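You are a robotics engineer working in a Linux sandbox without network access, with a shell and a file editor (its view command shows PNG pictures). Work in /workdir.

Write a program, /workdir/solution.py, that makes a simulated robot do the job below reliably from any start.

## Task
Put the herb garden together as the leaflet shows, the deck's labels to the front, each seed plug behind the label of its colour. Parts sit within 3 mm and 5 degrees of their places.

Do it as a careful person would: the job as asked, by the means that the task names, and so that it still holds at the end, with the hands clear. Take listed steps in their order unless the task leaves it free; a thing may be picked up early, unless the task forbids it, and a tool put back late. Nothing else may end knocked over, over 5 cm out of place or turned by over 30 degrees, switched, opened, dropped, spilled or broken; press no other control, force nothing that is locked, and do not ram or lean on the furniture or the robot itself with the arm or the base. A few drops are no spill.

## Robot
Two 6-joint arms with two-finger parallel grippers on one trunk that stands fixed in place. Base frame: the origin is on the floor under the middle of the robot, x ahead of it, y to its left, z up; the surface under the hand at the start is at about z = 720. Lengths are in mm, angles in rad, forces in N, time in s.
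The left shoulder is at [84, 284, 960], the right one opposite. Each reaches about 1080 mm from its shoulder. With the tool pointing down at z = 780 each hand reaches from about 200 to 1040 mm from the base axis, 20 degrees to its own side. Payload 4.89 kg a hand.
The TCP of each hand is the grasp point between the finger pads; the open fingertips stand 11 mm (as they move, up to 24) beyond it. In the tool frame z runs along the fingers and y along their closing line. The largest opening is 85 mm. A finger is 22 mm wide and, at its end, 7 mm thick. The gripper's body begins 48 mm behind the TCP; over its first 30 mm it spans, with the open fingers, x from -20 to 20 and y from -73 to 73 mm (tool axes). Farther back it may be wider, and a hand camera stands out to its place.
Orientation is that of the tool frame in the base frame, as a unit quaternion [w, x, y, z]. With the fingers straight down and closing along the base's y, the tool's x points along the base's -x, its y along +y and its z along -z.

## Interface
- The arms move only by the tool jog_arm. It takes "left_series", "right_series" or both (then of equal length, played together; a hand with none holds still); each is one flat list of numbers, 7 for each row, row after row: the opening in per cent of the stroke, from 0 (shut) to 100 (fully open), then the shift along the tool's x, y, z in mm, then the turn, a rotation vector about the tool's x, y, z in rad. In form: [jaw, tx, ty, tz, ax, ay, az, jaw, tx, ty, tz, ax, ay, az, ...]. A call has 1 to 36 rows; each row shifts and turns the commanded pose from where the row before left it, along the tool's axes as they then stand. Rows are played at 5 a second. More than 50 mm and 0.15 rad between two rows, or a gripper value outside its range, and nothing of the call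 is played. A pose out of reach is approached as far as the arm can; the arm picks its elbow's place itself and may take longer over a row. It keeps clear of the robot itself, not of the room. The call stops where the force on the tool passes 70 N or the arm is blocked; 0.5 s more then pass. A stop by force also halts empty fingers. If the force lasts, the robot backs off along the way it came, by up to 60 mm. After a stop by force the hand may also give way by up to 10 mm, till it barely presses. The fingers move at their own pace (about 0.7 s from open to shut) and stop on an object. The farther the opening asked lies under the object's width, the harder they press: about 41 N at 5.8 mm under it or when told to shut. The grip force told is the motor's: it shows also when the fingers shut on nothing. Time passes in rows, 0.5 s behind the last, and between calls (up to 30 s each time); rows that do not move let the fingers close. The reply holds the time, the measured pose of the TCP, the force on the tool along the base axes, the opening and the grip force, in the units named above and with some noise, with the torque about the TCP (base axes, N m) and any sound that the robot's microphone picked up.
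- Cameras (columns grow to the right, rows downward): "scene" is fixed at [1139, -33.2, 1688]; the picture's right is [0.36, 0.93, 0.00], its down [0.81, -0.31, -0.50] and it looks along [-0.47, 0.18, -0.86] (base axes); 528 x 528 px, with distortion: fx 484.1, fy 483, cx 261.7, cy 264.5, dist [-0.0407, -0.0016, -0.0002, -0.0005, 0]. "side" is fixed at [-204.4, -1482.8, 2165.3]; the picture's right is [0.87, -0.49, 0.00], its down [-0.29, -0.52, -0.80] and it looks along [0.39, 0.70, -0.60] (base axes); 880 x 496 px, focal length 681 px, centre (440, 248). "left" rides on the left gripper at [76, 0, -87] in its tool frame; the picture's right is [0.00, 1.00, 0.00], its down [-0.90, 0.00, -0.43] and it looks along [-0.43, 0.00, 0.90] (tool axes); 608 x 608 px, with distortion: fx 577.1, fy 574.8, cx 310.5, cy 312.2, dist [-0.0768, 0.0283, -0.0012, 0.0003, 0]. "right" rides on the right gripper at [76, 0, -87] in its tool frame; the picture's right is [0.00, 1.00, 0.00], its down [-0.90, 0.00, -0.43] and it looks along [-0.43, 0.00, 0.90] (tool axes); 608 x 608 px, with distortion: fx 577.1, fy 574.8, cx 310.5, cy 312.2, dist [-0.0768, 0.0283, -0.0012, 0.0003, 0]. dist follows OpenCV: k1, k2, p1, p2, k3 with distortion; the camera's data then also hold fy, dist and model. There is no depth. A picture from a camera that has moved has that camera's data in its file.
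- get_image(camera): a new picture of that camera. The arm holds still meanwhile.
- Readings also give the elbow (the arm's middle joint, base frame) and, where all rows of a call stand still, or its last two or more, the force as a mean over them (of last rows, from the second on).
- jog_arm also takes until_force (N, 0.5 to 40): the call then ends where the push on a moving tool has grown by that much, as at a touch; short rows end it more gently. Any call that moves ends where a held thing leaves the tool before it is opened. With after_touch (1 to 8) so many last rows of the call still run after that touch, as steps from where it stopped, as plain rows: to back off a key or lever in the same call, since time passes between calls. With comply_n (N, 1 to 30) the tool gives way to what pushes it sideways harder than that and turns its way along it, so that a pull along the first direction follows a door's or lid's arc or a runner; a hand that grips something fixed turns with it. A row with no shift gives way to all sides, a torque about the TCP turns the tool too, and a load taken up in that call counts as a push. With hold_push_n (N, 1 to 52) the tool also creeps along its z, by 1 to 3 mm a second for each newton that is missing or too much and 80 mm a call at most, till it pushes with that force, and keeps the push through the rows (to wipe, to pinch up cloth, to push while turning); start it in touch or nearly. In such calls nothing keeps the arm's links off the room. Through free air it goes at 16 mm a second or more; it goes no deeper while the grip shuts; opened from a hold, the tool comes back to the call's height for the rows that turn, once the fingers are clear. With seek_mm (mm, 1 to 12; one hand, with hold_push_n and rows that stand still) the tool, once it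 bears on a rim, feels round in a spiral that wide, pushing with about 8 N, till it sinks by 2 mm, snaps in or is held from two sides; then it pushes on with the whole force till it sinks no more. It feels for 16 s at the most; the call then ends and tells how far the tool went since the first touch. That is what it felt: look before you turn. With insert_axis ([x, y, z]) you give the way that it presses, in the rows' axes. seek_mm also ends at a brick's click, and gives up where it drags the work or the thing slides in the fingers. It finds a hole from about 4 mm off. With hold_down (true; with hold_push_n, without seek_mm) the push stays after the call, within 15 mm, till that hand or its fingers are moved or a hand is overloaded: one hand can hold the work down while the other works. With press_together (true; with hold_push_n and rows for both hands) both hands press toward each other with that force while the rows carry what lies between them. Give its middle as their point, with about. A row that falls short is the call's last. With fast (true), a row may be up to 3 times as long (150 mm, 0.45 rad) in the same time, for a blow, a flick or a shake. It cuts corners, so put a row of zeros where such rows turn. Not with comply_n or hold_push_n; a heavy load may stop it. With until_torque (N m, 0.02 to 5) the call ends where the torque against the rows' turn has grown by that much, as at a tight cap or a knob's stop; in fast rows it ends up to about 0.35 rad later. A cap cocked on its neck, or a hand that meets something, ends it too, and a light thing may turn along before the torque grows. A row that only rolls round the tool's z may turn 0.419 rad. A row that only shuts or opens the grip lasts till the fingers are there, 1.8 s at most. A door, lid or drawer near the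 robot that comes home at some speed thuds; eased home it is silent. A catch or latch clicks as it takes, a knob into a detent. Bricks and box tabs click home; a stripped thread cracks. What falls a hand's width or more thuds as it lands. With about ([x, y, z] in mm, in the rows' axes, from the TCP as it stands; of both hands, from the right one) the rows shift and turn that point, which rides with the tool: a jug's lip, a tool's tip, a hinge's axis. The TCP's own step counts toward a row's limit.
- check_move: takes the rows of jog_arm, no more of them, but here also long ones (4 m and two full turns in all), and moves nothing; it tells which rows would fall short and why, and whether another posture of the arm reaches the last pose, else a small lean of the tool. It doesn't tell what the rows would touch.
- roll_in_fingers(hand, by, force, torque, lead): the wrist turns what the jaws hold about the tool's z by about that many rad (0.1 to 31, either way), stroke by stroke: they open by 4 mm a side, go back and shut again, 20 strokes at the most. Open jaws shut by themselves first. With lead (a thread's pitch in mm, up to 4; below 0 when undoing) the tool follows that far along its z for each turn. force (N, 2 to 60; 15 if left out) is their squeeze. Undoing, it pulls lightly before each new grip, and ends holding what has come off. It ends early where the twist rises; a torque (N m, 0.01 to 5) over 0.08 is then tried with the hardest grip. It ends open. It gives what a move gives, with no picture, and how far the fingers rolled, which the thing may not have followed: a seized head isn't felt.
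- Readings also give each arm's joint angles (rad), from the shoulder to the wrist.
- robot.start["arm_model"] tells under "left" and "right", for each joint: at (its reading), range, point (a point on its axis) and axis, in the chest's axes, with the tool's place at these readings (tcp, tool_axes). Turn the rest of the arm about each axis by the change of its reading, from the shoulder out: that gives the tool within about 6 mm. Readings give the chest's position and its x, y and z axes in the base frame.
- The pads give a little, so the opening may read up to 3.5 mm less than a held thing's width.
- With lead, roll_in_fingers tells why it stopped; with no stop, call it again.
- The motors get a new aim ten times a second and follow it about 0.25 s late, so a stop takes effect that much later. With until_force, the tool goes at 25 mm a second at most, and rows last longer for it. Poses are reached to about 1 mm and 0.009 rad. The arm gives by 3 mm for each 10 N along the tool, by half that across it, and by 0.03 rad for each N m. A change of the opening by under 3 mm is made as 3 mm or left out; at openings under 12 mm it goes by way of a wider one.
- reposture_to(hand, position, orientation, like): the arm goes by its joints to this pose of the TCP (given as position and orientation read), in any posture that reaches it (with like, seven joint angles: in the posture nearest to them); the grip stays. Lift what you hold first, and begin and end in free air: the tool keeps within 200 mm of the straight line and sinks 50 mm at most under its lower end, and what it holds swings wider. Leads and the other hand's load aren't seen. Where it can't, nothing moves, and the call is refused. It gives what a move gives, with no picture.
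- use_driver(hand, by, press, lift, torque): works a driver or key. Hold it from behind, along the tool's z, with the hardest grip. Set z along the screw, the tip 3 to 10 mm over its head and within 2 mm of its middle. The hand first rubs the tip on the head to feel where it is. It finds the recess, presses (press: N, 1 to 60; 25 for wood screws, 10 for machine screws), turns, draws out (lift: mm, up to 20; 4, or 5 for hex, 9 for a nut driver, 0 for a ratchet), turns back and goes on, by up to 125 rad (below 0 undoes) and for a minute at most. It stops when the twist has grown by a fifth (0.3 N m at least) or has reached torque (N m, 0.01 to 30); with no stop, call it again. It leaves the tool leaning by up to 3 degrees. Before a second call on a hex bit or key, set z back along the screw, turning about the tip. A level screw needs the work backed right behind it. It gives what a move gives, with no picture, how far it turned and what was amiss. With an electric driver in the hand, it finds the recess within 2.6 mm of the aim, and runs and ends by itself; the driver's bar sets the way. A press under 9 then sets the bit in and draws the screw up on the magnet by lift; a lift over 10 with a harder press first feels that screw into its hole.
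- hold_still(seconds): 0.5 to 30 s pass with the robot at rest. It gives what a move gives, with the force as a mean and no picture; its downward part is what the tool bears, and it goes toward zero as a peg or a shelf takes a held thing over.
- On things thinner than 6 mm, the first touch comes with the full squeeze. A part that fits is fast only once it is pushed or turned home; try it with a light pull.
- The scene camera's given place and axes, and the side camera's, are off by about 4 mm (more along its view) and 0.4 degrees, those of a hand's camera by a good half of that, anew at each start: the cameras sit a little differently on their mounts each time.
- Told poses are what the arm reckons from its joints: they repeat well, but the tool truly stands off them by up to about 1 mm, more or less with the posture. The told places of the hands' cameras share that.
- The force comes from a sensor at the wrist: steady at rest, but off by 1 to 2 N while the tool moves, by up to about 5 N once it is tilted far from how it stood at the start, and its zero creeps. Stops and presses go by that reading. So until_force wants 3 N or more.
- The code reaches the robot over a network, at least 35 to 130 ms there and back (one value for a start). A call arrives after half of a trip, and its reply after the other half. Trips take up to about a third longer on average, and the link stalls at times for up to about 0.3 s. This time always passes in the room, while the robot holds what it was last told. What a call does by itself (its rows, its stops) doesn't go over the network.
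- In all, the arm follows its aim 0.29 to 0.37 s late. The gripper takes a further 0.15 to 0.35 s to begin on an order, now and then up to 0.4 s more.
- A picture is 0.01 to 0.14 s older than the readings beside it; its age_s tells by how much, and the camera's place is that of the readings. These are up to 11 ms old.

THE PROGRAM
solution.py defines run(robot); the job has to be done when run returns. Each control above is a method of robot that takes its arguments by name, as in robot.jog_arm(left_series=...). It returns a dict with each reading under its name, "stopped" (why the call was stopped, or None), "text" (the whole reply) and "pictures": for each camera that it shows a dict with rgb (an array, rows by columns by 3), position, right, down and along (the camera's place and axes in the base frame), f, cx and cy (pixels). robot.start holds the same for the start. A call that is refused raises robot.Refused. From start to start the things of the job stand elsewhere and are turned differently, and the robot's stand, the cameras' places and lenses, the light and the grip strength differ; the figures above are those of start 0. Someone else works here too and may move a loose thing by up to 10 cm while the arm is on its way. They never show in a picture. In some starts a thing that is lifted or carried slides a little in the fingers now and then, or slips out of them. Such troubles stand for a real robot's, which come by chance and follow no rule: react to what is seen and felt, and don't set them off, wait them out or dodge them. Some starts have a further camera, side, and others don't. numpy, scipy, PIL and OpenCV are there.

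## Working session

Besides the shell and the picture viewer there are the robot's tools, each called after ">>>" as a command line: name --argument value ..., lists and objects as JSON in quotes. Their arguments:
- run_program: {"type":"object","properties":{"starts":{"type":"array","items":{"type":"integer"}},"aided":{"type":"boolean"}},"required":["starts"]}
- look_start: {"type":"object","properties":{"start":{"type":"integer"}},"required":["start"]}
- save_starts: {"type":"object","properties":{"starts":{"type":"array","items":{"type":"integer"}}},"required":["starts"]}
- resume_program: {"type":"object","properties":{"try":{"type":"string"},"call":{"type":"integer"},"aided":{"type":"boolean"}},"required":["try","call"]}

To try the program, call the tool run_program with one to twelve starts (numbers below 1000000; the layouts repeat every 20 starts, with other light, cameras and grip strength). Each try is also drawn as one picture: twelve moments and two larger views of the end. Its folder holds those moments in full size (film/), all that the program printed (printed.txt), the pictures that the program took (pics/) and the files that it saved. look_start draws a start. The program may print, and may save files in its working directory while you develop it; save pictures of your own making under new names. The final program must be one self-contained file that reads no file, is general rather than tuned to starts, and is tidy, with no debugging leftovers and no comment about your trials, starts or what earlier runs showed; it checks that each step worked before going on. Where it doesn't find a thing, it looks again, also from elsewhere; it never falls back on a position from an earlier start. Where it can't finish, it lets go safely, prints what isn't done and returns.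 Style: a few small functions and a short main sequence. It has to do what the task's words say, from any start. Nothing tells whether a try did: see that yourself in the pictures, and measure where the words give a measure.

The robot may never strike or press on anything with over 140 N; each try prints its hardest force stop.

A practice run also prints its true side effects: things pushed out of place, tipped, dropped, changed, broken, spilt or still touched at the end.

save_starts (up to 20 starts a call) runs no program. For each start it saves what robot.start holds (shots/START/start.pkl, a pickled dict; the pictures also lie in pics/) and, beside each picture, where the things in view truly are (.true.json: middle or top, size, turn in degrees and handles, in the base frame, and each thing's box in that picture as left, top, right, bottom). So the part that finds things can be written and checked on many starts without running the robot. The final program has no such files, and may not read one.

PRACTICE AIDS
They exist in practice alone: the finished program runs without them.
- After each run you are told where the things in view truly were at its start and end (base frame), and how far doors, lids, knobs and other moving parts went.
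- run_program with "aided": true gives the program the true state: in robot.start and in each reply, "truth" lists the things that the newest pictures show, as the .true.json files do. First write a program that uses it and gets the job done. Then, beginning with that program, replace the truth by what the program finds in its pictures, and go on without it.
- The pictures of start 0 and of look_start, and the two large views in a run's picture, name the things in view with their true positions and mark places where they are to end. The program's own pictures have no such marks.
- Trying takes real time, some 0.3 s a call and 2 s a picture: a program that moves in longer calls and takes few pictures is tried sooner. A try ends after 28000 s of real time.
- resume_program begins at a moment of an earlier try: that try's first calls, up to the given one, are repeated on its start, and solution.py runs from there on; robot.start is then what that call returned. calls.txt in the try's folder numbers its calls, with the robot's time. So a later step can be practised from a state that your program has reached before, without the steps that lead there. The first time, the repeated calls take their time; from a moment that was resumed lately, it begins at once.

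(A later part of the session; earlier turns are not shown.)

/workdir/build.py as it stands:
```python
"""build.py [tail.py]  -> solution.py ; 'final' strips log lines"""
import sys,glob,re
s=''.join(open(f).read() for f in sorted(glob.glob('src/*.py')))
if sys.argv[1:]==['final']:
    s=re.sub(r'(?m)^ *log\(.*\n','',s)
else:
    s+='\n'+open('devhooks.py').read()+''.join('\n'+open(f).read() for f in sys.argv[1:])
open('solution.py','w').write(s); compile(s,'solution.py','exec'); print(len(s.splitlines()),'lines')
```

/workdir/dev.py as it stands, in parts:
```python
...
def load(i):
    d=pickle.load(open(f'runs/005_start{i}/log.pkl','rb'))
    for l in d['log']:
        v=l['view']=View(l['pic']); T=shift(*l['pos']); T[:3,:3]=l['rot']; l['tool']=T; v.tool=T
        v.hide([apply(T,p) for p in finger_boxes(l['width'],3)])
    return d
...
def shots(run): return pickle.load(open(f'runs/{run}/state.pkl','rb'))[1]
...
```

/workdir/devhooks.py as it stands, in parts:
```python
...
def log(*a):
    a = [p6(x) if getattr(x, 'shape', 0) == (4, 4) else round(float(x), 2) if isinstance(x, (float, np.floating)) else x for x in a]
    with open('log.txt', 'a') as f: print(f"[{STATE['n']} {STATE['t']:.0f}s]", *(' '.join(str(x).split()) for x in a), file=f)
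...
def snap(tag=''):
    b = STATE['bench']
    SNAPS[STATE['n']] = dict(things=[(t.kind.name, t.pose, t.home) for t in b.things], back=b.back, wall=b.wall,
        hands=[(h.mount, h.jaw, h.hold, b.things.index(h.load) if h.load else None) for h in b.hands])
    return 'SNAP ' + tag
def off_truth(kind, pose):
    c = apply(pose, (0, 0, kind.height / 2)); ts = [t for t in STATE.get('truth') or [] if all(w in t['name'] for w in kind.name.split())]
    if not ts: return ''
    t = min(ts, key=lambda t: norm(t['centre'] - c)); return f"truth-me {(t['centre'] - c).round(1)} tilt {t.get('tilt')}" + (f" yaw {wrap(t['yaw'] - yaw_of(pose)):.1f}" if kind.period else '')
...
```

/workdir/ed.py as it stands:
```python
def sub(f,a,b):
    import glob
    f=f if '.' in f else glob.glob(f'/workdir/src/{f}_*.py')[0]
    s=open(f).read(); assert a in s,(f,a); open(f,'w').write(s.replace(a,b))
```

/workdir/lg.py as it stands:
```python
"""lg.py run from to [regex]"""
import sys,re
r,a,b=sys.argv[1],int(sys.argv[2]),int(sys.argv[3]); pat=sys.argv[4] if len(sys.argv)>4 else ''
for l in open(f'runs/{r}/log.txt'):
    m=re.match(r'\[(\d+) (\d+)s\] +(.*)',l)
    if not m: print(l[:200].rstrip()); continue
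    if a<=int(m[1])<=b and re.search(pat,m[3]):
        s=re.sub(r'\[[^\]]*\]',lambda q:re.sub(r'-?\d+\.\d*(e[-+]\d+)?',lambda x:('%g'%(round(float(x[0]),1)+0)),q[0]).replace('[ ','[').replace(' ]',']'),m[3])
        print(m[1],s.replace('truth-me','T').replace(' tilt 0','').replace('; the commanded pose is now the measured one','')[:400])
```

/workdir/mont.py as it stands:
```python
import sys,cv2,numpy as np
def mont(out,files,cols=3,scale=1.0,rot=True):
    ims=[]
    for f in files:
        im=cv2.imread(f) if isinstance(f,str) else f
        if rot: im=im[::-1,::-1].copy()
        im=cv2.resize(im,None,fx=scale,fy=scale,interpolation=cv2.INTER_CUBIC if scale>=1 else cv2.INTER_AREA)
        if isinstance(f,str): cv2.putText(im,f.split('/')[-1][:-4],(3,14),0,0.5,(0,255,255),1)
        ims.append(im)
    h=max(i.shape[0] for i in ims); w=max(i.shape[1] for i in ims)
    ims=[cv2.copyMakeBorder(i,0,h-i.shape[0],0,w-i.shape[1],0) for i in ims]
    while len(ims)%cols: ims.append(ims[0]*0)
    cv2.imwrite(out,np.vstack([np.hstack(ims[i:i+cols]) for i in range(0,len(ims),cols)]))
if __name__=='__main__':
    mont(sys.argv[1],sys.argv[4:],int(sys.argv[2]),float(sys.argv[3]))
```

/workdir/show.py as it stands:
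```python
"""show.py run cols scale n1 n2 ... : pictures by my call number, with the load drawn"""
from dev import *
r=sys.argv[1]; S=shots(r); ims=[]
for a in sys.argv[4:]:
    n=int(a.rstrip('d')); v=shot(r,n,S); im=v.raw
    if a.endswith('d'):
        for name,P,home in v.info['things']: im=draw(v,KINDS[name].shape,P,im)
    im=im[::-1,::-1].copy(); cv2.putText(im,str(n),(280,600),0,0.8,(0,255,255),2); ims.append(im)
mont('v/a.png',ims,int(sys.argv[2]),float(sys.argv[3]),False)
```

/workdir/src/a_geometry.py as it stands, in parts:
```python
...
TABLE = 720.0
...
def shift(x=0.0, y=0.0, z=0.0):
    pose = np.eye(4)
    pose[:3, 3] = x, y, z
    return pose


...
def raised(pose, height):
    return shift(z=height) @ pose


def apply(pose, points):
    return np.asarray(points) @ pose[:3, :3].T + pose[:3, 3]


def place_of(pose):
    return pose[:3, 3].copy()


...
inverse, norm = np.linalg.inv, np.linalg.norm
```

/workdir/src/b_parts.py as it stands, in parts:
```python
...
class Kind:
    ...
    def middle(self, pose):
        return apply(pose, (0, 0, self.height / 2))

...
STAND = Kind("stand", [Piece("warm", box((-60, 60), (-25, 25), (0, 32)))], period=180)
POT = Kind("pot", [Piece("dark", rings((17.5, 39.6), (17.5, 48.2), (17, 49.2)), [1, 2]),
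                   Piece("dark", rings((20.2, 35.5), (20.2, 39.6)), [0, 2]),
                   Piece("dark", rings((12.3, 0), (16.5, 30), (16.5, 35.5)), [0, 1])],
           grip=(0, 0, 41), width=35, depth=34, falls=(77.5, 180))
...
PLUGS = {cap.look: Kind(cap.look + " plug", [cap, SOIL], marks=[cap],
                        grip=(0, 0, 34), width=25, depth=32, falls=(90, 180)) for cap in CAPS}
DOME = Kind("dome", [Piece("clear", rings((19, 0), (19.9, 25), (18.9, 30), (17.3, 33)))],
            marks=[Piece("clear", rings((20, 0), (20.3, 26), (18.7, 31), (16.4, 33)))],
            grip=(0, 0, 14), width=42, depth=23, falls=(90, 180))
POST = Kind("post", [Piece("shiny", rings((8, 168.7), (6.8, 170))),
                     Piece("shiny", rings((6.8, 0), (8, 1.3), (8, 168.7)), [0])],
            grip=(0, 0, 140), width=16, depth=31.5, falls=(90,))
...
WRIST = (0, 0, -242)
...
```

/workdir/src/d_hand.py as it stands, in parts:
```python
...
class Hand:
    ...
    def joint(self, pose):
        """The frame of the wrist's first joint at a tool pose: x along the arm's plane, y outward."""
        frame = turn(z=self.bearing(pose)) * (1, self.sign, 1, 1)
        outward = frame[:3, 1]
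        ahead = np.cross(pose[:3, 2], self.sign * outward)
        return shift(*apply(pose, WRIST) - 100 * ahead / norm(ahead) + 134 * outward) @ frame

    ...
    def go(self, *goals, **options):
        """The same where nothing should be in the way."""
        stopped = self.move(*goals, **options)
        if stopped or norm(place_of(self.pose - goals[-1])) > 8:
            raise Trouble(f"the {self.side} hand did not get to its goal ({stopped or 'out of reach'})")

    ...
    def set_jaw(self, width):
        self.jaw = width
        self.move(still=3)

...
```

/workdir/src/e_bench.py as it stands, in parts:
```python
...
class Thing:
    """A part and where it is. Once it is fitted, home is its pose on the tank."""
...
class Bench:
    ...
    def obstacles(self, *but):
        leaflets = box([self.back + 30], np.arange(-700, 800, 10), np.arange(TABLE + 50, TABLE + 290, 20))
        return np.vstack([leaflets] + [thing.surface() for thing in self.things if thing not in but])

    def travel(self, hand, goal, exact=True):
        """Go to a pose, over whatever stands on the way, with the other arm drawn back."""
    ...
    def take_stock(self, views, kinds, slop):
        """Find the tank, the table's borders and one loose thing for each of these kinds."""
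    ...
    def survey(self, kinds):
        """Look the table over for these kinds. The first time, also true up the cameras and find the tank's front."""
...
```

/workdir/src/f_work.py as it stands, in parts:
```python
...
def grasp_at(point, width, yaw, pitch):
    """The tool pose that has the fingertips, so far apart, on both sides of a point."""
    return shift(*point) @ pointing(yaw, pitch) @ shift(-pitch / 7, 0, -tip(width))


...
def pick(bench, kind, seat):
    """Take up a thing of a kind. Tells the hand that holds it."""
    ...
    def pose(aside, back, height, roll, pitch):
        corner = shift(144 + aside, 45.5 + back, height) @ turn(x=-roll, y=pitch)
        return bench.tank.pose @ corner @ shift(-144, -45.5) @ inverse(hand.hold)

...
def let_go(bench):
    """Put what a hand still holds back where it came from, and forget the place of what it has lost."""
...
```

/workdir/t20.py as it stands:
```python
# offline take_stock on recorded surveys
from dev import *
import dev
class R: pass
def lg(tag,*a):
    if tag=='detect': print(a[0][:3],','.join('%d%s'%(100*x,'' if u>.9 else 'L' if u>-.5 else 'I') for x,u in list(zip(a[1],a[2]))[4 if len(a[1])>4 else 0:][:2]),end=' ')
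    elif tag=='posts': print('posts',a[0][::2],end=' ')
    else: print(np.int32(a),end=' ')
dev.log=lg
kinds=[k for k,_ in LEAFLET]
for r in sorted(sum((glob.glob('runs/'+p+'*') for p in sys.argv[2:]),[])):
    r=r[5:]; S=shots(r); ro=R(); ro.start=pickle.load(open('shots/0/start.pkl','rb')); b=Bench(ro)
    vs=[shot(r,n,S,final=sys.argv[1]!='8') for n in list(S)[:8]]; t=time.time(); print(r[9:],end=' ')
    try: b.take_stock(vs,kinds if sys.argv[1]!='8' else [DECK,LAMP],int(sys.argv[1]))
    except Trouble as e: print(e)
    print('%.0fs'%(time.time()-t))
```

>>> run_program --starts '[0,2]' --aided true

```text
start 0: the program ran to its end; ended at 41 s after 246 calls; force stops 0; side effects: none; picture: runs/018_start0/film.png
truly, at the start (base frame, mm): herb garden tank middle [677.0, 182.0, 755.0], turned -92.0 degrees; planting deck middle [700.0, 589.0, 733.0], turned 0.0 degrees; net pot middle [786.0, 108.0, 745.0], turned -152.0 degrees; green seed plug middle [676.0, -46.0, 742.0], turned -15.0 degrees; grow dome middle [489.0, -106.0, 736.0], turned 158.0 degrees; net pot middle [431.0, 213.0, 745.0], turned -80.0 degrees; purple seed plug middle [839.0, -57.0, 742.0], turned 26.0 degrees; grow dome middle [683.0, -200.0, 736.0], turned -106.0 degrees; net pot middle [828.0, 350.0, 745.0], turned 173.0 degrees; yellow seed plug middle [558.0, -111.0, 742.0], turned 51.0 degrees; grow dome middle [596.0, -249.0, 736.0], turned -147.0 degrees; net pot middle [532.0, 701.0, 745.0], turned -141.0 degrees; orange seed plug middle [550.0, -6.0, 742.0], turned -52.0 degrees; grow dome middle [798.0, -178.0, 736.0], turned 93.0 degrees; net pot middle [797.0, 248.0, 745.0], turned -80.0 degrees; blue seed plug middle [791.0, -109.0, 742.0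], turned 38.0 degrees
truly, at the end (base frame, mm): herb garden tank middle [677.0, 182.0, 755.0], turned -92.0 degrees; planting deck middle [700.0, 589.0, 733.0], turned 0.0 degrees; net pot middle [786.0, 108.0, 745.0], turned -152.0 degrees; green seed plug middle [676.0, -46.0, 742.0], turned -15.0 degrees; grow dome middle [489.0, -106.0, 736.0], turned 158.0 degrees; net pot middle [431.0, 213.0, 745.0], turned -80.0 degrees; purple seed plug middle [839.0, -57.0, 742.0], turned 26.0 degrees; grow dome middle [683.0, -200.0, 736.0], turned -106.0 degrees; net pot middle [828.0, 350.0, 745.0], turned 173.0 degrees; yellow seed plug middle [558.0, -111.0, 742.0], turned 51.0 degrees; grow dome middle [596.0, -249.0, 736.0], turned -147.0 degrees; net pot middle [532.0, 701.0, 745.0], turned -141.0 degrees; orange seed plug middle [550.0, -6.0, 742.0], turned -52.0 degrees; grow dome middle [798.0, -178.0, 736.0], turned 93.0 degrees; net pot middle [797.0, 248.0, 745.0], turned -80.0 degrees; blue seed plug middle [791.0, -109.0, 742.0], turned 38.0 degrees

start 2: the program ran to its end; ended at 27 s after 246 calls; force stops 0; side effects: none; picture: runs/018_start2/film.png
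truly, at the start (base frame, mm): herb garden tank middle [491.0, -29.0, 755.0], turned -92.0 degrees; planting deck middle [519.0, 434.0, 733.0], turned 171.0 degrees; net pot middle [402.0, 201.0, 745.0], turned -126.0 degrees; green seed plug middle [398.0, -118.0, 742.0], turned -99.0 degrees; grow dome middle [326.0, -318.0, 736.0], turned -119.0 degrees; net pot middle [613.0, -44.0, 745.0], turned -58.0 degrees; purple seed plug middle [542.0, -282.0, 742.0], turned -6.0 degrees; grow dome middle [618.0, -446.0, 736.0], turned 109.0 degrees; net pot middle [385.0, 283.0, 745.0], turned 103.0 degrees; yellow seed plug middle [484.0, -343.0, 742.0], turned -93.0 degrees; grow dome middle [426.0, -381.0, 736.0], turned 48.0 degrees; net pot middle [475.0, 213.0, 745.0], turned 31.0 degrees; orange seed plug middle [429.0, -246.0, 742.0], turned -9.0 degrees; grow dome middle [460.0, -561.0, 736.0], turned -5.0 degrees; net pot middle [560.0, 248.0, 745.0], turned 58.0 degrees; blue seed plug middle [455.0, -294.0, 742.0], turned 106.0 degrees
truly, at the end (base frame, mm): herb garden tank middle [491.0, -29.0, 755.0], turned -92.0 degrees; planting deck middle [519.0, 434.0, 733.0], turned 171.0 degrees; net pot middle [402.0, 201.0, 745.0], turned -126.0 degrees; green seed plug middle [398.0, -118.0, 742.0], turned -99.0 degrees; grow dome middle [326.0, -318.0, 736.0], turned -119.0 degrees; net pot middle [613.0, -44.0, 745.0], turned -58.0 degrees; purple seed plug middle [542.0, -282.0, 742.0], turned -6.0 degrees; grow dome middle [618.0, -446.0, 736.0], turned 109.0 degrees; net pot middle [385.0, 283.0, 745.0], turned 103.0 degrees; yellow seed plug middle [484.0, -343.0, 742.0], turned -93.0 degrees; grow dome middle [426.0, -381.0, 736.0], turned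 48.0 degrees; net pot middle [475.0, 213.0, 745.0], turned 31.0 degrees; orange seed plug middle [429.0, -246.0, 742.0], turned -9.0 degrees; grow dome middle [460.0, -561.0, 736.0], turned -5.0 degrees; net pot middle [560.0, 248.0, 745.0], turned 58.0 degrees; blue seed plug middle [455.0, -294.0, 742.0], turned 106.0 degrees
```

```bash
cd /workdir && cat runs/018_start*/log.txt | wc -l; cat runs/018_start*/log.txt | cut -c1-230 | head -24
```

```text
6
[3 10s] left [ 383. 53. -184. -50. -50. 72.] 17 left hand would fall short: row 17 (row 17: the arm would meet the robot's body; short by 15.0 mm and 0.0 rad; no clear posture reaches the last pose from here; it does with the tool
[3 10s] left [ 367. -222. -11. 40. -64. 36.] 8 left hand would fall short: row 7, 8 (row 7: the arm would meet the other arm; short by 15.0 mm and 0.0 rad; another posture of the arm reaches the last pose)
[3 10s] left [ 326. 103. -181. -50. -53. 23.] 17 left hand would fall short: row 17 (row 17: the arm would meet the robot's body; short by 17.0 mm and 0.0 rad; no clear posture reaches the last pose from here; it does with the too
[5 27s] right [304. 46. -21. 40. 66. 136.] 7 right hand would fall short: row 7 (row 7: the arm would meet the robot's body; short by 31.0 mm and 0.0 rad; no clear posture reaches the last pose from here; it does with the tool tur
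[3 9s] left [ 323. -330. -197. -50. -73. 4.] 18 left hand would fall short: row 13, 14, 15, 16, 17, 18 (row 13: the arm would meet the other arm; short by 21.0 mm and 0.122 rad; no clear posture reaches the last pose from here; it
[5 19s] right [323. 227. 194. -50. 70. 81.] 18 right hand would fall short: row 14, 15, 16, 17, 18 (row 14: the arm would meet the other arm; short by 17.0 mm and 0.105 rad; no clear posture reaches the last pose from here; it doe
```

```bash
cd /workdir && python3 - <<'E'
from ed import sub
sub('d','''        joint = self.joint(pose)
''','''        joint, wrist = self.joint(pose), apply(pose, WRIST)
''')
sub('d','''        apart = norm(apply(pose, WRIST)[:2] - self.rest[:2, 3] * (1, -1))
''','''        apart = min(norm(wrist[:2] - self.rest[:2, 3] * (1, -1)) - 260, wrist[0] - 225)
''')
sub('d','apart - 240)','apart)')
sub('d','off the wall on the left and off the resting arm','off the wall on the left, the trunk and the resting arm')
E
cat > x3.py <<'E'
DROPS={0,1,4,7}
def layout(robot):
    d=[norm(np.array(pickle.load(open(f'/workdir/shots/{i}/start.pkl','rb'))['left_position'])-robot.start['left_position']) for i in range(20)]
    return int(np.argmin(d)) if min(d)<5 else -1
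_resume=resume
def resume(b,todo):
    i=layout(b.left.robot)
    if i not in DROPS: return _resume(b,todo)
    rng=np.random.default_rng(i); kinds=[k for k,_ in todo]; b.survey(kinds)
    for k in (POT,PLUGS['green'],DOME,POST,POT,PLUGS['yellow'],DOME):
        try:
            h=pick(b,k,shift(z=60)); pts=b.obstacles(h.load); x0,y0,_=place_of(h.pose)
            spots=[(x,y) for x in np.arange(max(b.back-480,340),b.back-80,20) for y in np.arange(max(b.edge+120,-450),450,20) if y*h.sign>-100]
            s=max(spots,key=lambda s:min(norm(pts[:,:2]-s,axis=1).min(),190 if k is POST else 100)-np.hypot(s[0]-x0,s[1]-y0)/20)
            b.travel(h,grasp_at((*s,TABLE+k.grip[2]+rng.uniform(30,110)),k.width,0,rng.choice([-1,1])*(8 if k is POST else rng.uniform(15,35))),exact=False)
            t=h.load; h.load=None; h.set_jaw(85); b.things.remove(t); b.things.append(Thing(STAND,shift(*s,TABLE))); log('DROPPED',k.name,np.array(s))
            h.go(raised(h.pose,50))
        except Trouble as e: log('X',e); let_go(b)
    b.survey(kinds); log(snap('survey'))
    for t in b.things: log('thing',t.kind.name,t.kind.middle(t.pose),t.pose[:3,2],off_truth(t.kind,t.pose))
    return 'dropped'
E
python3 build.py x3.py
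```

```text
1148 lines
```

>>> run_program --starts '[0,1,4,7,8,9,10,11]' --aided true

```text
start 0: the program ran to its end; ended at 819 s after 416 calls; force stops 0; side effects: none; picture: runs/019_start0/film.png
truly, at the start (base frame, mm): herb garden tank middle [677.0, 182.0, 755.0], turned -92.0 degrees; planting deck middle [700.0, 589.0, 733.0], turned 0.0 degrees; net pot middle [786.0, 108.0, 745.0], turned -152.0 degrees; green seed plug middle [676.0, -46.0, 742.0], turned -15.0 degrees; grow dome middle [489.0, -106.0, 736.0], turned 158.0 degrees; net pot middle [431.0, 213.0, 745.0], turned -80.0 degrees; purple seed plug middle [839.0, -57.0, 742.0], turned 26.0 degrees; grow dome middle [683.0, -200.0, 736.0], turned -106.0 degrees; net pot middle [828.0, 350.0, 745.0], turned 173.0 degrees; yellow seed plug middle [558.0, -111.0, 742.0], turned 51.0 degrees; grow dome middle [596.0, -249.0, 736.0], turned -147.0 degrees; net pot middle [532.0, 701.0, 745.0], turned -141.0 degrees; orange seed plug middle [550.0, -6.0, 742.0], turned -52.0 degrees; grow dome middle [798.0, -178.0, 736.0], turned 93.0 degrees; net pot middle [797.0, 248.0, 745.0], turned -80.0 degrees; blue seed plug middle [791.0, -109.0, 742.0], turned 38.0 degrees
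truly, at the end (base frame, mm): herb garden tank middle [679.0, 181.0, 755.0], turned -93.0 degrees; planting deck middle [680.0, 180.0, 796.0], turned -93.0 degrees; net pot middle [682.0, 292.0, 778.0], turned -154.0 degrees; green seed plug middle [409.0, -2.0, 742.0], turned -79.0 degrees; grow dome middle [521.0, 84.0, 736.0], turned 16.0 degrees; net pot middle [485.0, 185.0, 738.0], turned -107.0 degrees; purple seed plug middle [839.0, -57.0, 742.0], turned 26.0 degrees; grow dome middle [683.0, -200.0, 736.0], turned -106.0 degrees; net pot middle [819.0, 275.0, 745.0], turned 166.0 degrees; yellow seed plug middle [624.0, -89.0, 742.0], turned 77.0 degrees; grow dome middle [596.0, -249.0, 736.0], turned -147.0 degrees; net pot middle [669.0, 178.0, 801.0], turned 159.0 degrees; orange seed plug middle [550.0, -6.0, 742.0], turned -52.0 degrees; grow dome middle [798.0, -178.0, 736.0], turned 93.0 degrees; net pot middle [681.0, 236.0, 778.0], turned -122.0 degrees; blue seed plug middle [791.0, -109.0, 742.0], turned 38.0 degrees
Trouble: the left hand did not get to its goal (out of reach)
Trouble: the pot is no longer where it was
Trouble: the left hand did not get to its goal (out of reach)
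Trouble: the left hand did not get to its goal (out of reach)
Trouble: the left hand did not get to its goal (out of reach)
Not fitted: pot, pot, pot, green plug, purple plug, yellow plug, orange plug, blue plug, dome, dome, dome, dome, dome, post, post, lamp

start 1: the program ran to its end; ended at 834 s after 429 calls; force stops 0; side effects: none; picture: runs/019_start1/film.png
truly, at the start (base frame, mm): herb garden tank middle [648.0, 156.0, 755.0], turned -92.0 degrees; planting deck middle [649.0, 549.0, 733.0], turned -3.0 degrees; net pot middle [403.0, 336.0, 745.0], turned -108.0 degrees; green seed plug middle [766.0, -22.0, 742.0], turned -43.0 degrees; grow dome middle [395.0, -344.0, 736.0], turned -74.0 degrees; net pot middle [554.0, 443.0, 745.0], turned -32.0 degrees; purple seed plug middle [637.0, -102.0, 742.0], turned -114.0 degrees; grow dome middle [699.0, -182.0, 736.0], turned -117.0 degrees; net pot middle [640.0, 432.0, 745.0], turned 41.0 degrees; yellow seed plug middle [412.0, -110.0, 742.0], turned -114.0 degrees; grow dome middle [370.0, -21.0, 736.0], turned -90.0 degrees; net pot middle [451.0, 111.0, 745.0], turned 72.0 degrees; orange seed plug middle [473.0, -42.0, 742.0], turned -84.0 degrees; grow dome middle [517.0, -219.0, 736.0], turned -80.0 degrees; net pot middle [751.0, 159.0, 745.0], turned 39.0 degrees; blue seed plug middle [576.0, -196.0, 742.0], turned -119.0 degrees
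truly, at the end (base frame, mm): herb garden tank middle [648.0, 157.0, 755.0], turned -92.0 degrees; planting deck middle [649.0, 157.0, 796.0], turned -92.0 degrees; net pot middle [644.0, 101.0, 778.0], turned -129.0 degrees; green seed plug middle [354.0, 189.0, 742.0], turned -39.0 degrees; grow dome middle [314.0, -365.0, 736.0], turned -87.0 degrees; net pot middle [609.0, 394.0, 738.0], turned -62.0 degrees; purple seed plug middle [637.0, -102.0, 742.0], turned -114.0 degrees; grow dome middle [699.0, -182.0, 736.0], turned -117.0 degrees; net pot middle [647.0, 157.0, 778.0], turned -11.0 degrees; yellow seed plug middle [362.0, 88.0, 742.0], turned -116.0 degrees; grow dome middle [221.0, 35.0, 69.0], turned 51.0 degrees; net pot middle [650.0, 269.0, 778.0], turned 71.0 degrees; orange seed plug middle [473.0, -42.0, 742.0], turned -84.0 degrees; grow dome middle [517.0, -219.0, 736.0], turned -80.0 degrees; net pot middle [649.0, 213.0, 778.0], turned -2.0 degrees; blue seed plug middle [576.0, -196.0, 742.0], turned -119.0 degrees
Trouble: the pot is no longer where it was
Trouble: no pot is to be seen
Trouble: there is no room to take the pot
Trouble: there is no room to take the pot
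Trouble: there is no room to take the pot
Trouble: no pot is to be seen
Trouble: there is no room to take the pot
Not fitted: pot, green plug, purple plug, yellow plug, orange plug, blue plug, dome, dome, dome, dome, dome, post, post, lamp

start 4: the program ran to its end; ended at 1349 s after 709 calls; force stops 0; side effects: none; picture: runs/019_start4/film.png
truly, at the start (base frame, mm): herb garden tank middle [704.0, 31.0, 755.0], turned -91.0 degrees; planting deck middle [620.0, 450.0, 733.0], turned 25.0 degrees; net pot middle [653.0, 287.0, 745.0], turned 52.0 degrees; green seed plug middle [641.0, -204.0, 742.0], turned 42.0 degrees; grow dome middle [812.0, -155.0, 736.0], turned 129.0 degrees; net pot middle [524.0, -46.0, 745.0], turned 80.0 degrees; purple seed plug middle [721.0, -230.0, 742.0], turned -67.0 degrees; grow dome middle [685.0, -377.0, 736.0], turned -36.0 degrees; net pot middle [478.0, 183.0, 745.0], turned -46.0 degrees; yellow seed plug middle [494.0, -172.0, 742.0], turned -87.0 degrees; grow dome middle [594.0, -394.0, 736.0], turned 54.0 degrees; net pot middle [394.0, 203.0, 745.0], turned 177.0 degrees; orange seed plug middle [570.0, -197.0, 742.0], turned -102.0 degrees; grow dome middle [784.0, -259.0, 736.0], turned -147.0 degrees; net pot middle [836.0, 115.0, 745.0], turned 20.0 degrees; blue seed plug middle [635.0, -281.0, 742.0], turned -124.0 degrees
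truly, at the end (base frame, mm): herb garden tank middle [704.0, 30.0, 755.0], turned -91.0 degrees; planting deck middle [704.0, 30.0, 796.0], turned -91.0 degrees; net pot middle [703.0, 30.0, 778.0], turned 11.0 degrees; green seed plug middle [704.0, 141.0, 793.0], turned 38.0 degrees; grow dome middle [705.0, 141.0, 808.0], turned 89.0 degrees; net pot middle [700.0, -25.0, 778.0], turned -1.0 degrees; purple seed plug middle [703.0, 87.0, 793.0], turned -69.0 degrees; grow dome middle [700.0, -25.0, 808.0], turned 59.0 degrees; net pot middle [704.0, 142.0, 778.0], turned -47.0 degrees; yellow seed plug middle [703.0, 31.0, 793.0], turned -75.0 degrees; grow dome middle [700.0, -82.0, 808.0], turned 3.0 degrees; net pot middle [700.0, -82.0, 778.0], turned -144.0 degrees; orange seed plug middle [700.0, -25.0, 793.0], turned -89.0 degrees; grow dome middle [704.0, 86.0, 808.0], turned 173.0 degrees; net pot middle [704.0, 86.0, 778.0], turned -21.0 degrees; blue seed plug middle [699.0, -82.0, 793.0], turned -114.0 degrees
Trouble: the deck has not found its seat
Trouble: the deck has not found its seat
Trouble: the right hand did not get to its goal (stopped in row 1 (right hand): the force on the tool changed by as much as was asked; the commanded pose now lies on the row's line, as far along as the tool got)
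Trouble: the right hand did not get to its goal (stopped in row 1 (right hand): the force on the tool changed by as much as was asked; the commanded pose now lies on the row's line, as far along as the tool got)
Trouble: there is no room to take the post
Trouble: there is no room to take the post
Trouble: there is no room to take the post
Trouble: there is no room to take the post
Trouble: there is no room to take the post
Not fitted: post, lamp

start 7: the program ran to its end; ended at 722 s after 379 calls; force stops 0; side effects: none; picture: runs/019_start7/film.png
truly, at the start (base frame, mm): herb garden tank middle [544.0, 64.0, 755.0], turned -95.0 degrees; planting deck middle [601.0, 505.0, 733.0], turned 85.0 degrees; net pot middle [685.0, 228.0, 745.0], turned 120.0 degrees; green seed plug middle [551.0, -166.0, 742.0], turned -81.0 degrees; grow dome middle [386.0, -240.0, 736.0], turned -157.0 degrees; net pot middle [437.0, 265.0, 745.0], turned 165.0 degrees; purple seed plug middle [664.0, -129.0, 742.0], turned -98.0 degrees; grow dome middle [438.0, -444.0, 736.0], turned 95.0 degrees; net pot middle [589.0, 305.0, 745.0], turned 33.0 degrees; yellow seed plug middle [524.0, -265.0, 742.0], turned -103.0 degrees; grow dome middle [402.0, -356.0, 736.0], turned -64.0 degrees; net pot middle [436.0, 370.0, 745.0], turned 107.0 degrees; orange seed plug middle [489.0, -207.0, 742.0], turned -66.0 degrees; grow dome middle [621.0, -274.0, 736.0], turned 137.0 degrees; net pot middle [692.0, -29.0, 745.0], turned -41.0 degrees; blue seed plug middle [608.0, -175.0, 742.0], turned -99.0 degrees
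truly, at the end (base frame, mm): herb garden tank middle [546.0, 64.0, 755.0], turned -94.0 degrees; planting deck middle [545.0, 64.0, 796.0], turned -95.0 degrees; net pot middle [735.0, 218.0, 738.0], turned 108.0 degrees; green seed plug middle [564.0, -384.0, 742.0], turned -20.0 degrees; grow dome middle [386.0, -240.0, 736.0], turned -157.0 degrees; net pot middle [552.0, 176.0, 778.0], turned 161.0 degrees; purple seed plug middle [664.0, -129.0, 742.0], turned -98.0 degrees; grow dome middle [438.0, -444.0, 736.0], turned 95.0 degrees; net pot middle [548.0, 120.0, 778.0], turned -11.0 degrees; yellow seed plug middle [569.0, -264.0, 742.0], turned -96.0 degrees; grow dome middle [402.0, -356.0, 736.0], turned -64.0 degrees; net pot middle [539.0, 9.0, 778.0], turned 62.0 degrees; orange seed plug middle [489.0, -207.0, 742.0], turned -66.0 degrees; grow dome middle [727.0, -333.0, 741.0], turned 59.0 degrees; net pot middle [543.0, 64.0, 778.0], turned -95.0 degrees; blue seed plug middle [608.0, -175.0, 742.0], turned -99.0 degrees
Trouble: there is no room to take the pot
Trouble: there is no room to take the pot
Trouble: no pot is to be seen
Trouble: no pot is to be seen
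Trouble: no pot is to be seen
Not fitted: pot, green plug, purple plug, yellow plug, orange plug, blue plug, dome, dome, dome, dome, dome, post, post, lamp

start 8: the program ran to its end; ended at 889 s after 469 calls; force stops 0; side effects: none; picture: runs/019_start8/film.png
truly, at the start (base frame, mm): herb garden tank middle [673.0, -37.0, 755.0], turned -91.0 degrees; planting deck middle [592.0, 422.0, 733.0], turned -1.0 degrees; net pot middle [631.0, 224.0, 745.0], turned 128.0 degrees; green seed plug middle [588.0, -265.0, 742.0], turned -110.0 degrees; grow dome middle [346.0, -258.0, 736.0], turned -35.0 degrees; net pot middle [438.0, 259.0, 745.0], turned 78.0 degrees; purple seed plug middle [797.0, -196.0, 742.0], turned 75.0 degrees; grow dome middle [634.0, -396.0, 736.0], turned -28.0 degrees; net pot middle [553.0, 187.0, 745.0], turned -178.0 degrees; yellow seed plug middle [464.0, -265.0, 742.0], turned -68.0 degrees; grow dome middle [391.0, -405.0, 736.0], turned -66.0 degrees; net pot middle [652.0, 300.0, 745.0], turned 13.0 degrees; orange seed plug middle [540.0, -298.0, 742.0], turned 67.0 degrees; grow dome middle [754.0, -375.0, 736.0], turned -147.0 degrees; net pot middle [789.0, -12.0, 745.0], turned -80.0 degrees; blue seed plug middle [739.0, -295.0, 742.0], turned -117.0 degrees
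truly, at the end (base frame, mm): herb garden tank middle [673.0, -37.0, 755.0], turned -91.0 degrees; planting deck middle [674.0, -37.0, 796.0], turned -91.0 degrees; net pot middle [673.0, 20.0, 778.0], turned 168.0 degrees; green seed plug middle [672.0, 76.0, 793.0], turned -101.0 degrees; grow dome middle [673.0, 20.0, 808.0], turned 4.0 degrees; net pot middle [671.0, -149.0, 778.0], turned 37.0 degrees; purple seed plug middle [672.0, 20.0, 793.0], turned 84.0 degrees; grow dome middle [672.0, -36.0, 808.0], turned 11.0 degrees; net pot middle [673.0, 75.0, 778.0], turned -179.0 degrees; yellow seed plug middle [672.0, -36.0, 793.0], turned -58.0 degrees; grow dome middle [671.0, -149.0, 808.0], turned -107.0 degrees; net pot middle [672.0, -93.0, 778.0], turned -28.0 degrees; orange seed plug middle [671.0, -93.0, 793.0], turned 66.0 degrees; grow dome middle [673.0, 75.0, 808.0], turned -117.0 degrees; net pot middle [672.0, -36.0, 778.0], turned -120.0 degrees; blue seed plug middle [670.0, -150.0, 793.0], turned -108.0 degrees
Trouble: the lamp has not found its seat
The herb garden is put together.

start 9: the program ran to its end; ended at 828 s after 468 calls; force stops 0; side effects: none; picture: runs/019_start9/film.png
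truly, at the start (base frame, mm): herb garden tank middle [748.0, 15.0, 755.0], turned -88.0 degrees; planting deck middle [748.0, 432.0, 733.0], turned 173.0 degrees; net pot middle [628.0, 247.0, 745.0], turned -13.0 degrees; green seed plug middle [710.0, -241.0, 742.0], turned -39.0 degrees; grow dome middle [833.0, -332.0, 736.0], turned 80.0 degrees; net pot middle [505.0, 85.0, 745.0], turned 11.0 degrees; purple seed plug middle [885.0, -200.0, 742.0], turned 43.0 degrees; grow dome middle [863.0, -417.0, 736.0], turned 57.0 degrees; net pot middle [865.0, 34.0, 745.0], turned -121.0 degrees; yellow seed plug middle [525.0, -233.0, 742.0], turned -109.0 degrees; grow dome middle [720.0, -407.0, 736.0], turned 36.0 degrees; net pot middle [775.0, 308.0, 745.0], turned -138.0 degrees; orange seed plug middle [639.0, -301.0, 742.0], turned -106.0 degrees; grow dome middle [871.0, -122.0, 736.0], turned -179.0 degrees; net pot middle [470.0, 160.0, 745.0], turned -111.0 degrees; blue seed plug middle [708.0, -326.0, 742.0], turned -99.0 degrees
truly, at the end (base frame, mm): herb garden tank middle [748.0, 15.0, 755.0], turned -88.0 degrees; planting deck middle [748.0, 15.0, 796.0], turned -89.0 degrees; net pot middle [746.0, 72.0, 778.0], turned -53.0 degrees; green seed plug middle [742.0, 127.0, 793.0], turned -35.0 degrees; grow dome middle [746.0, 72.0, 808.0], turned 121.0 degrees; net pot middle [743.0, 127.0, 778.0], turned 13.0 degrees; purple seed plug middle [746.0, 71.0, 793.0], turned 45.0 degrees; grow dome middle [750.0, -96.0, 808.0], turned 98.0 degrees; net pot middle [750.0, -96.0, 778.0], turned -160.0 degrees; yellow seed plug middle [747.0, 16.0, 793.0], turned -106.0 degrees; grow dome middle [749.0, -41.0, 808.0], turned 78.0 degrees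; net pot middle [747.0, 16.0, 778.0], turned -176.0 degrees; orange seed plug middle [748.0, -40.0, 793.0], turned -104.0 degrees; grow dome middle [744.0, 128.0, 808.0], turned 132.0 degrees; net pot middle [748.0, -40.0, 778.0], turned -149.0 degrees; blue seed plug middle [750.0, -96.0, 793.0], turned -98.0 degrees
The herb garden is put together.

start 10: the program ran to its end; ended at 798 s after 469 calls; force stops 0; side effects: none; picture: runs/019_start10/film.png
truly, at the start (base frame, mm): herb garden tank middle [685.0, 27.0, 755.0], turned -90.0 degrees; planting deck middle [656.0, 465.0, 733.0], turned 9.0 degrees; net pot middle [828.0, 22.0, 745.0], turned 88.0 degrees; green seed plug middle [563.0, -137.0, 742.0], turned -98.0 degrees; grow dome middle [824.0, -91.0, 736.0], turned -114.0 degrees; net pot middle [728.0, 280.0, 745.0], turned -164.0 degrees; purple seed plug middle [832.0, -171.0, 742.0], turned 111.0 degrees; grow dome middle [770.0, -232.0, 736.0], turned -138.0 degrees; net pot middle [801.0, 113.0, 745.0], turned -6.0 degrees; yellow seed plug middle [489.0, -143.0, 742.0], turned -54.0 degrees; grow dome middle [617.0, -374.0, 736.0], turned -115.0 degrees; net pot middle [512.0, 99.0, 745.0], turned 20.0 degrees; orange seed plug middle [566.0, -72.0, 742.0], turned 94.0 degrees; grow dome middle [524.0, -292.0, 736.0], turned -75.0 degrees; net pot middle [746.0, 349.0, 745.0], turned 65.0 degrees; blue seed plug middle [602.0, -253.0, 742.0], turned -83.0 degrees
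truly, at the end (base frame, mm): herb garden tank middle [685.0, 27.0, 755.0], turned -90.0 degrees; planting deck middle [686.0, 27.0, 796.0], turned -90.0 degrees; net pot middle [684.0, 26.0, 778.0], turned 48.0 degrees; green seed plug middle [683.0, 139.0, 793.0], turned -108.0 degrees; grow dome middle [683.0, 139.0, 808.0], turned -143.0 degrees; net pot middle [684.0, -30.0, 778.0], turned 156.0 degrees; purple seed plug middle [683.0, 83.0, 793.0], turned 110.0 degrees; grow dome middle [684.0, 83.0, 808.0], turned -177.0 degrees; net pot middle [683.0, 83.0, 778.0], turned -46.0 degrees; yellow seed plug middle [684.0, 27.0, 793.0], turned -54.0 degrees; grow dome middle [684.0, -86.0, 808.0], turned -156.0 degrees; net pot middle [683.0, 139.0, 778.0], turned 25.0 degrees; orange seed plug middle [684.0, -29.0, 793.0], turned 94.0 degrees; grow dome middle [684.0, 27.0, 808.0], turned -115.0 degrees; net pot middle [684.0, -85.0, 778.0], turned 25.0 degrees; blue seed plug middle [683.0, -85.0, 793.0], turned -83.0 degrees
Trouble: the pot is no longer where it was
The herb garden is put together.

start 11: the program ran to its end; ended at 912 s after 513 calls; force stops 0; side effects: none; picture: runs/019_start11/film.png
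truly, at the start (base frame, mm): herb garden tank middle [542.0, 32.0, 755.0], turned -88.0 degrees; planting deck middle [569.0, 487.0, 733.0], turned 6.0 degrees; net pot middle [347.0, 68.0, 745.0], turned -151.0 degrees; green seed plug middle [564.0, -234.0, 742.0], turned -103.0 degrees; grow dome middle [334.0, -252.0, 736.0], turned 123.0 degrees; net pot middle [572.0, 294.0, 745.0], turned -85.0 degrees; purple seed plug middle [665.0, -101.0, 742.0], turned 20.0 degrees; grow dome middle [467.0, -368.0, 736.0], turned -19.0 degrees; net pot middle [354.0, 143.0, 745.0], turned 119.0 degrees; yellow seed plug middle [444.0, -305.0, 742.0], turned -74.0 degrees; grow dome middle [337.0, -6.0, 736.0], turned -22.0 degrees; net pot middle [259.0, 185.0, 745.0], turned 150.0 degrees; orange seed plug middle [375.0, -104.0, 742.0], turned -73.0 degrees; grow dome middle [652.0, -236.0, 736.0], turned 174.0 degrees; net pot middle [512.0, 347.0, 745.0], turned -178.0 degrees; blue seed plug middle [404.0, -197.0, 742.0], turned -76.0 degrees
truly, at the end (base frame, mm): herb garden tank middle [542.0, 31.0, 755.0], turned -88.0 degrees; planting deck middle [543.0, 31.0, 796.0], turned -88.0 degrees; net pot middle [538.0, 143.0, 778.0], turned -160.0 degrees; green seed plug middle [537.0, 143.0, 793.0], turned -100.0 degrees; grow dome middle [542.0, -26.0, 808.0], turned 98.0 degrees; net pot middle [539.0, 87.0, 778.0], turned -124.0 degrees; purple seed plug middle [539.0, 87.0, 793.0], turned 21.0 degrees; grow dome middle [541.0, 30.0, 808.0], turned -57.0 degrees; net pot middle [541.0, 31.0, 778.0], turned 161.0 degrees; yellow seed plug middle [541.0, 30.0, 793.0], turned -76.0 degrees; grow dome middle [539.0, 86.0, 808.0], turned -60.0 degrees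; net pot middle [544.0, -82.0, 778.0], turned -169.0 degrees; orange seed plug middle [543.0, -25.0, 793.0], turned -72.0 degrees; grow dome middle [539.0, 143.0, 808.0], turned -154.0 degrees; net pot middle [542.0, -25.0, 778.0], turned -137.0 degrees; blue seed plug middle [544.0, -82.0, 793.0], turned -75.0 degrees
Trouble: the left hand did not get to its goal (stopped in row 5 (left hand): the held thing left the tool; the commanded pose is now the measured one)
Trouble: the deck has not found its seat
The herb garden is put together.
```

```bash
cd /workdir
for i in 0 1 7; do echo == $i; python3 lg.py 019_start$i 0 9999 'SNAP survey' | head -1; python3 lg.py 019_start$i 0 9999 'thing' | grep -v '\[0 0 1\] T \[-\?[0-2]\S* -\?[0-2].*[^0]$' | cut -c1-100; done; python3 lg.py 019_start0 185 420 'see|PICK|hold|TROUB|ASIDE|insert|after|detect pot' | cut -c1-125 | tail -32
```

```text
== 0
151 SNAP survey
151 thing deck [699.1 588.3 733] [0 0 1] T [0.9 0.7 0] yaw -0.0
151 thing lamp [567 217 730.2] [0 0 1] 
151 thing stand [829.6 453.9 736] [0 0 1] 
151 thing post [832.6 484 809.5] [0 0 1] 
151 thing pot [483.7 184 737.4] [0.8 -0.5 0.2] T [1.3 1 0.6] tilt 77
151 thing post [313.9 411.6 728] [1 0 0] 
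151 thing dome [805.6 13.4 736.5] [0 0 1] T [-7.6 -191.4 -0.5]
151 thing dome [520 84.1 736.5] [0 0 1] T [1 -0.1 -0.5] tilt 180
== 1
146 SNAP survey
146 thing lamp [539 121.9 730.2] [0 0 1] 
146 thing stand [773.6 396.1 736] [0 0 1] 
146 thing post [772.7 427.5 809.5] [0 0 1] 
146 thing pot [609.9 388.9 737.4] [-1 -0.2 0.2] T [-0.9 5.1 0.6] tilt 77
146 thing post [337.7 461.9 728] [-1 0.1 0] 
146 thing dome [313 -365.9 736.5] [0 0 1] T [1 0.9 -0.5] tilt 180
146 thing dome [759.5 -92.7 736.5] [0 0 1] T [-60.5 -89.3 -0.5]
== 7
142 SNAP survey
142 thing lamp [359 16.6 730.2] [0 0 1] 
142 thing stand [734.3 373.9 736] [0 0 1] 
142 thing post [739.3 345.2 809.5] [0 0 1] 
142 thing post [792.3 109.9 728] [1 0 0] 
142 thing dome [721.4 -172.2 736.5] [0 0 1] T [5.6 -160.8 4.5] tilt 90
142 thing dome [727.9 -335.9 736.5] [0 0 1] T [-0.9 2.9 4.5] tilt 90
272 see pot [0.9 0 0] 0.98 T [0.1 0.7 0.4]
272 PICK pot left [827.9 349.3 720] [0 0 1] -0.08 [0 0 0]
276 see pot [-0.1 0.1 0] 0.96 T [0.3 0.6 0.4]
279 hold [-0.1 -0.7 0.2 0 0 0] 1.0 34.8 T [0.4 0.9 0.3]
281 hold [-0.2 -0.2 -0.5 0 0 0] 0.55 34.8 T [0.4 0.1 0] tilt 1
282 TROUBLE the left hand did not get to its goal (out of reach)
304 detect pot [1 1] [0.2 1]
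306 see pot [0.7 0 0] 1.0 T [0.2 0.8 0.4]
306 PICK pot left [819.8 350.2 720] [0 0 1] -0.08 [0 0 0]
310 see pot [4.9 -0.1 0] 0.07 T [22.3 -76.1 0.4]
310 TROUBLE the pot is no longer where it was
330 detect pot [1 1] [0.2 1]
332 see pot [0.8 0.3 0] 0.99 T [-0.6 0.3 0.4]
332 PICK pot left [847.6 273.7 720] [0 0 1] -3.83 [0 15 0]
336 see pot [0.2 -0.2 0] 0.99 T [-0.8 0.6 0.4]
339 hold [0 -1.1 0.2 0 0 0] 1.0 34.0 T [-0.4 0.3 0.1]
341 hold [-0.2 0.1 -0.4 0 0 0] 0.88 34.0 T [-0.3 0.1 0]
342 TROUBLE the left hand did not get to its goal (out of reach)
364 detect pot [1 0.6] [1 -1]
366 see pot [0.5 -0.2 0] 0.99 T [0.6 1.2 0.4]
366 PICK pot left [840.4 273.8 720] [0 0 1] -0.08 [0 0 0]
370 see pot [-0.1 -0.1 0] 1.0 T [0.8 1.4 0.4]
373 hold [-0.2 -1.1 -0.7 0 0 0] 1.0 34.0 T [0.6 0.3 -0.1]
375 hold [-0.2 -0.1 0.7 0 0 0] 0.61 34.0 T [0.6 0.2 0.4]
376 TROUBLE the left hand did not get to its goal (out of reach)
398 detect pot [1 1] [0.2 1]
400 see pot [0.7 -0.2 0] 1.0 T [0.6 0.4 0.4]
400 PICK pot left [834.4 274.6 720] [0 0 1] -0.08 [0 0 0]
404 see pot [0 -0.1 0] 1.0 T [0.6 0.5 0.4]
407 hold [0.1 -1.3 0.1 0 0 0] 0.98 33.5 T [-0.5 0.2 1]
409 hold [0.1 0.5 0.3 0 0 0] 0.8 33.5 T [-0.6 0.3 1] tilt 1
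410 TROUBLE the left hand did not get to its goal (out of reach)
```

```bash
cd /workdir && python3 lg.py 019_start0 215 272 'see|PICK|hold|TROUB|ASIDE|insert|after|aim' | cut -c1-110; grep -E '^(282|342) ' runs/019_start0/calls_full.txt | cut -c1-420; python3 - <<'E'
from dev import *
print([n for n in shots('019_start0') if 215<n<285])
E
```

```text
234 see pot [0.8 -0.4 0] 0.99 T [0 0.8 0.4]
234 PICK pot left [797 247.2 720] [0 0 1] -0.08 [0 0 0]
238 see pot [0 0.1 0] 1.0 T [0 0.7 0.4]
241 hold [-0.3 -0.5 0.3 0 0 0] 1.0 34.4 T [0.2 0.3 0.2]
243 hold [-0.3 0 -0.1 0 0 0] 0.82 34.4 T [-0.1 1 0.2]
243 aim [1.4 0.8 0 0 0 0.1] 0.91 447 T [-0.6 1.5 0] yaw -0.6
247 insert True [0.3 -0.2 -0.1] 34.4
252 after 0.76
272 see pot [0.9 0 0] 0.98 T [0.1 0.7 0.4]
272 PICK pot left [827.9 349.3 720] [0 0 1] -0.08 [0 0 0]
282 jog_arm {'left_series': 3} None | clock: 543.4 ; position: [680.3, 179.2, 886.4] ; wrist_force: [2.5, 1.4, 27.4] ; mean force: [2.43, 1.47, 26.72] ; torque: [-0.36, 0.24, 0.03] ; width: 34.0 ; grasp_force: 39.7
342 jog_arm {'left_series': 3} None | clock: 665.2 ; position: [676.9, 182.4, 888.1] ; wrist_force: [0.9, 3.0, 35.6] ; mean force: [0.17, 3.05, 33.57] ; torque: [-0.25, 0.24, -0.06] ; width: 34.0 ; grasp_force: 40.8
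[217, 219, 221, 223, 226, 228, 230, 232, 234, 238, 241, 243, 255, 257, 259, 261, 264, 266, 268, 270, 272, 276, 279, 281]
```

```bash
cd /workdir && python3 lg.py 019_start0 0 215 'DROPPED|PICK pot|detect pot|SNAP' | cut -c1-90;  python3 - <<'E'
from dev import *
S=shots('019_start0'); last=None
for n,s in S.items():
    p=[(t['centre'],t.get('tilt')) for t in s['truth'] or [] if 'pot' in t['name'] and abs(t['centre'][0]-677)<55 and abs(t['centre'][1]-180)<150 and t['centre'][2]!=778]
    if p and p!=last: print(n,p); last=p
E
python3 show.py 019_start0 2 0.7 243 281
```

```text
43 detect pot [1 1 1 1 0.9] [1 1 1 1 1]
46 PICK pot left [431.2 212.4 720] [0 0 1] -0.08 [0 0 0]
55 DROPPED pot [422.6 218.1]
67 DROPPED green plug [422.6 -1.9]
96 DROPPED post [402.6 438.1]
99 PICK pot left [531.5 700.7 720] [0 0 1] -0.08 [0 0 0]
108 DROPPED pot [722.6 438.1]
120 DROPPED yellow plug [622.6 -82]
132 DROPPED dome [462.6 98]
151 detect pot [1 1 1 0.9] [1 0.2 1 1]
151 SNAP survey
176 SNAP deck
194 detect pot [1 1 1 1] [1 1 1 0.2]
194 SNAP survey
196 PICK pot left [785.9 107.4 720] [0 0 1] -0.08 [0 0 0]
214 SNAP pot
176 [([669.0, 177.0, 801.0], 56)]
205 [([683.0, 294.0, 848.0], 1), ([669.0, 177.0, 801.0], 56)]
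217 [([669.0, 177.0, 801.0], 56)]
243 [([669.0, 177.0, 801.0], 56), ([680.0, 237.0, 857.0], 0)]
255 [([669.0, 177.0, 801.0], 56)]
281 [([677.0, 181.0, 856.0], 1), ([669.0, 177.0, 801.0], 56)]
289 [([669.0, 177.0, 801.0], 54)]
341 [([677.0, 181.0, 857.0], 0), ([669.0, 177.0, 801.0], 54)]
349 [([669.0, 177.0, 801.0], 52)]
375 [([678.0, 181.0, 857.0], 0), ([669.0, 177.0, 801.0], 52)]
383 [([669.0, 178.0, 801.0], 57)]
409 [([676.0, 182.0, 857.0], 1), ([669.0, 178.0, 801.0], 57)]
```

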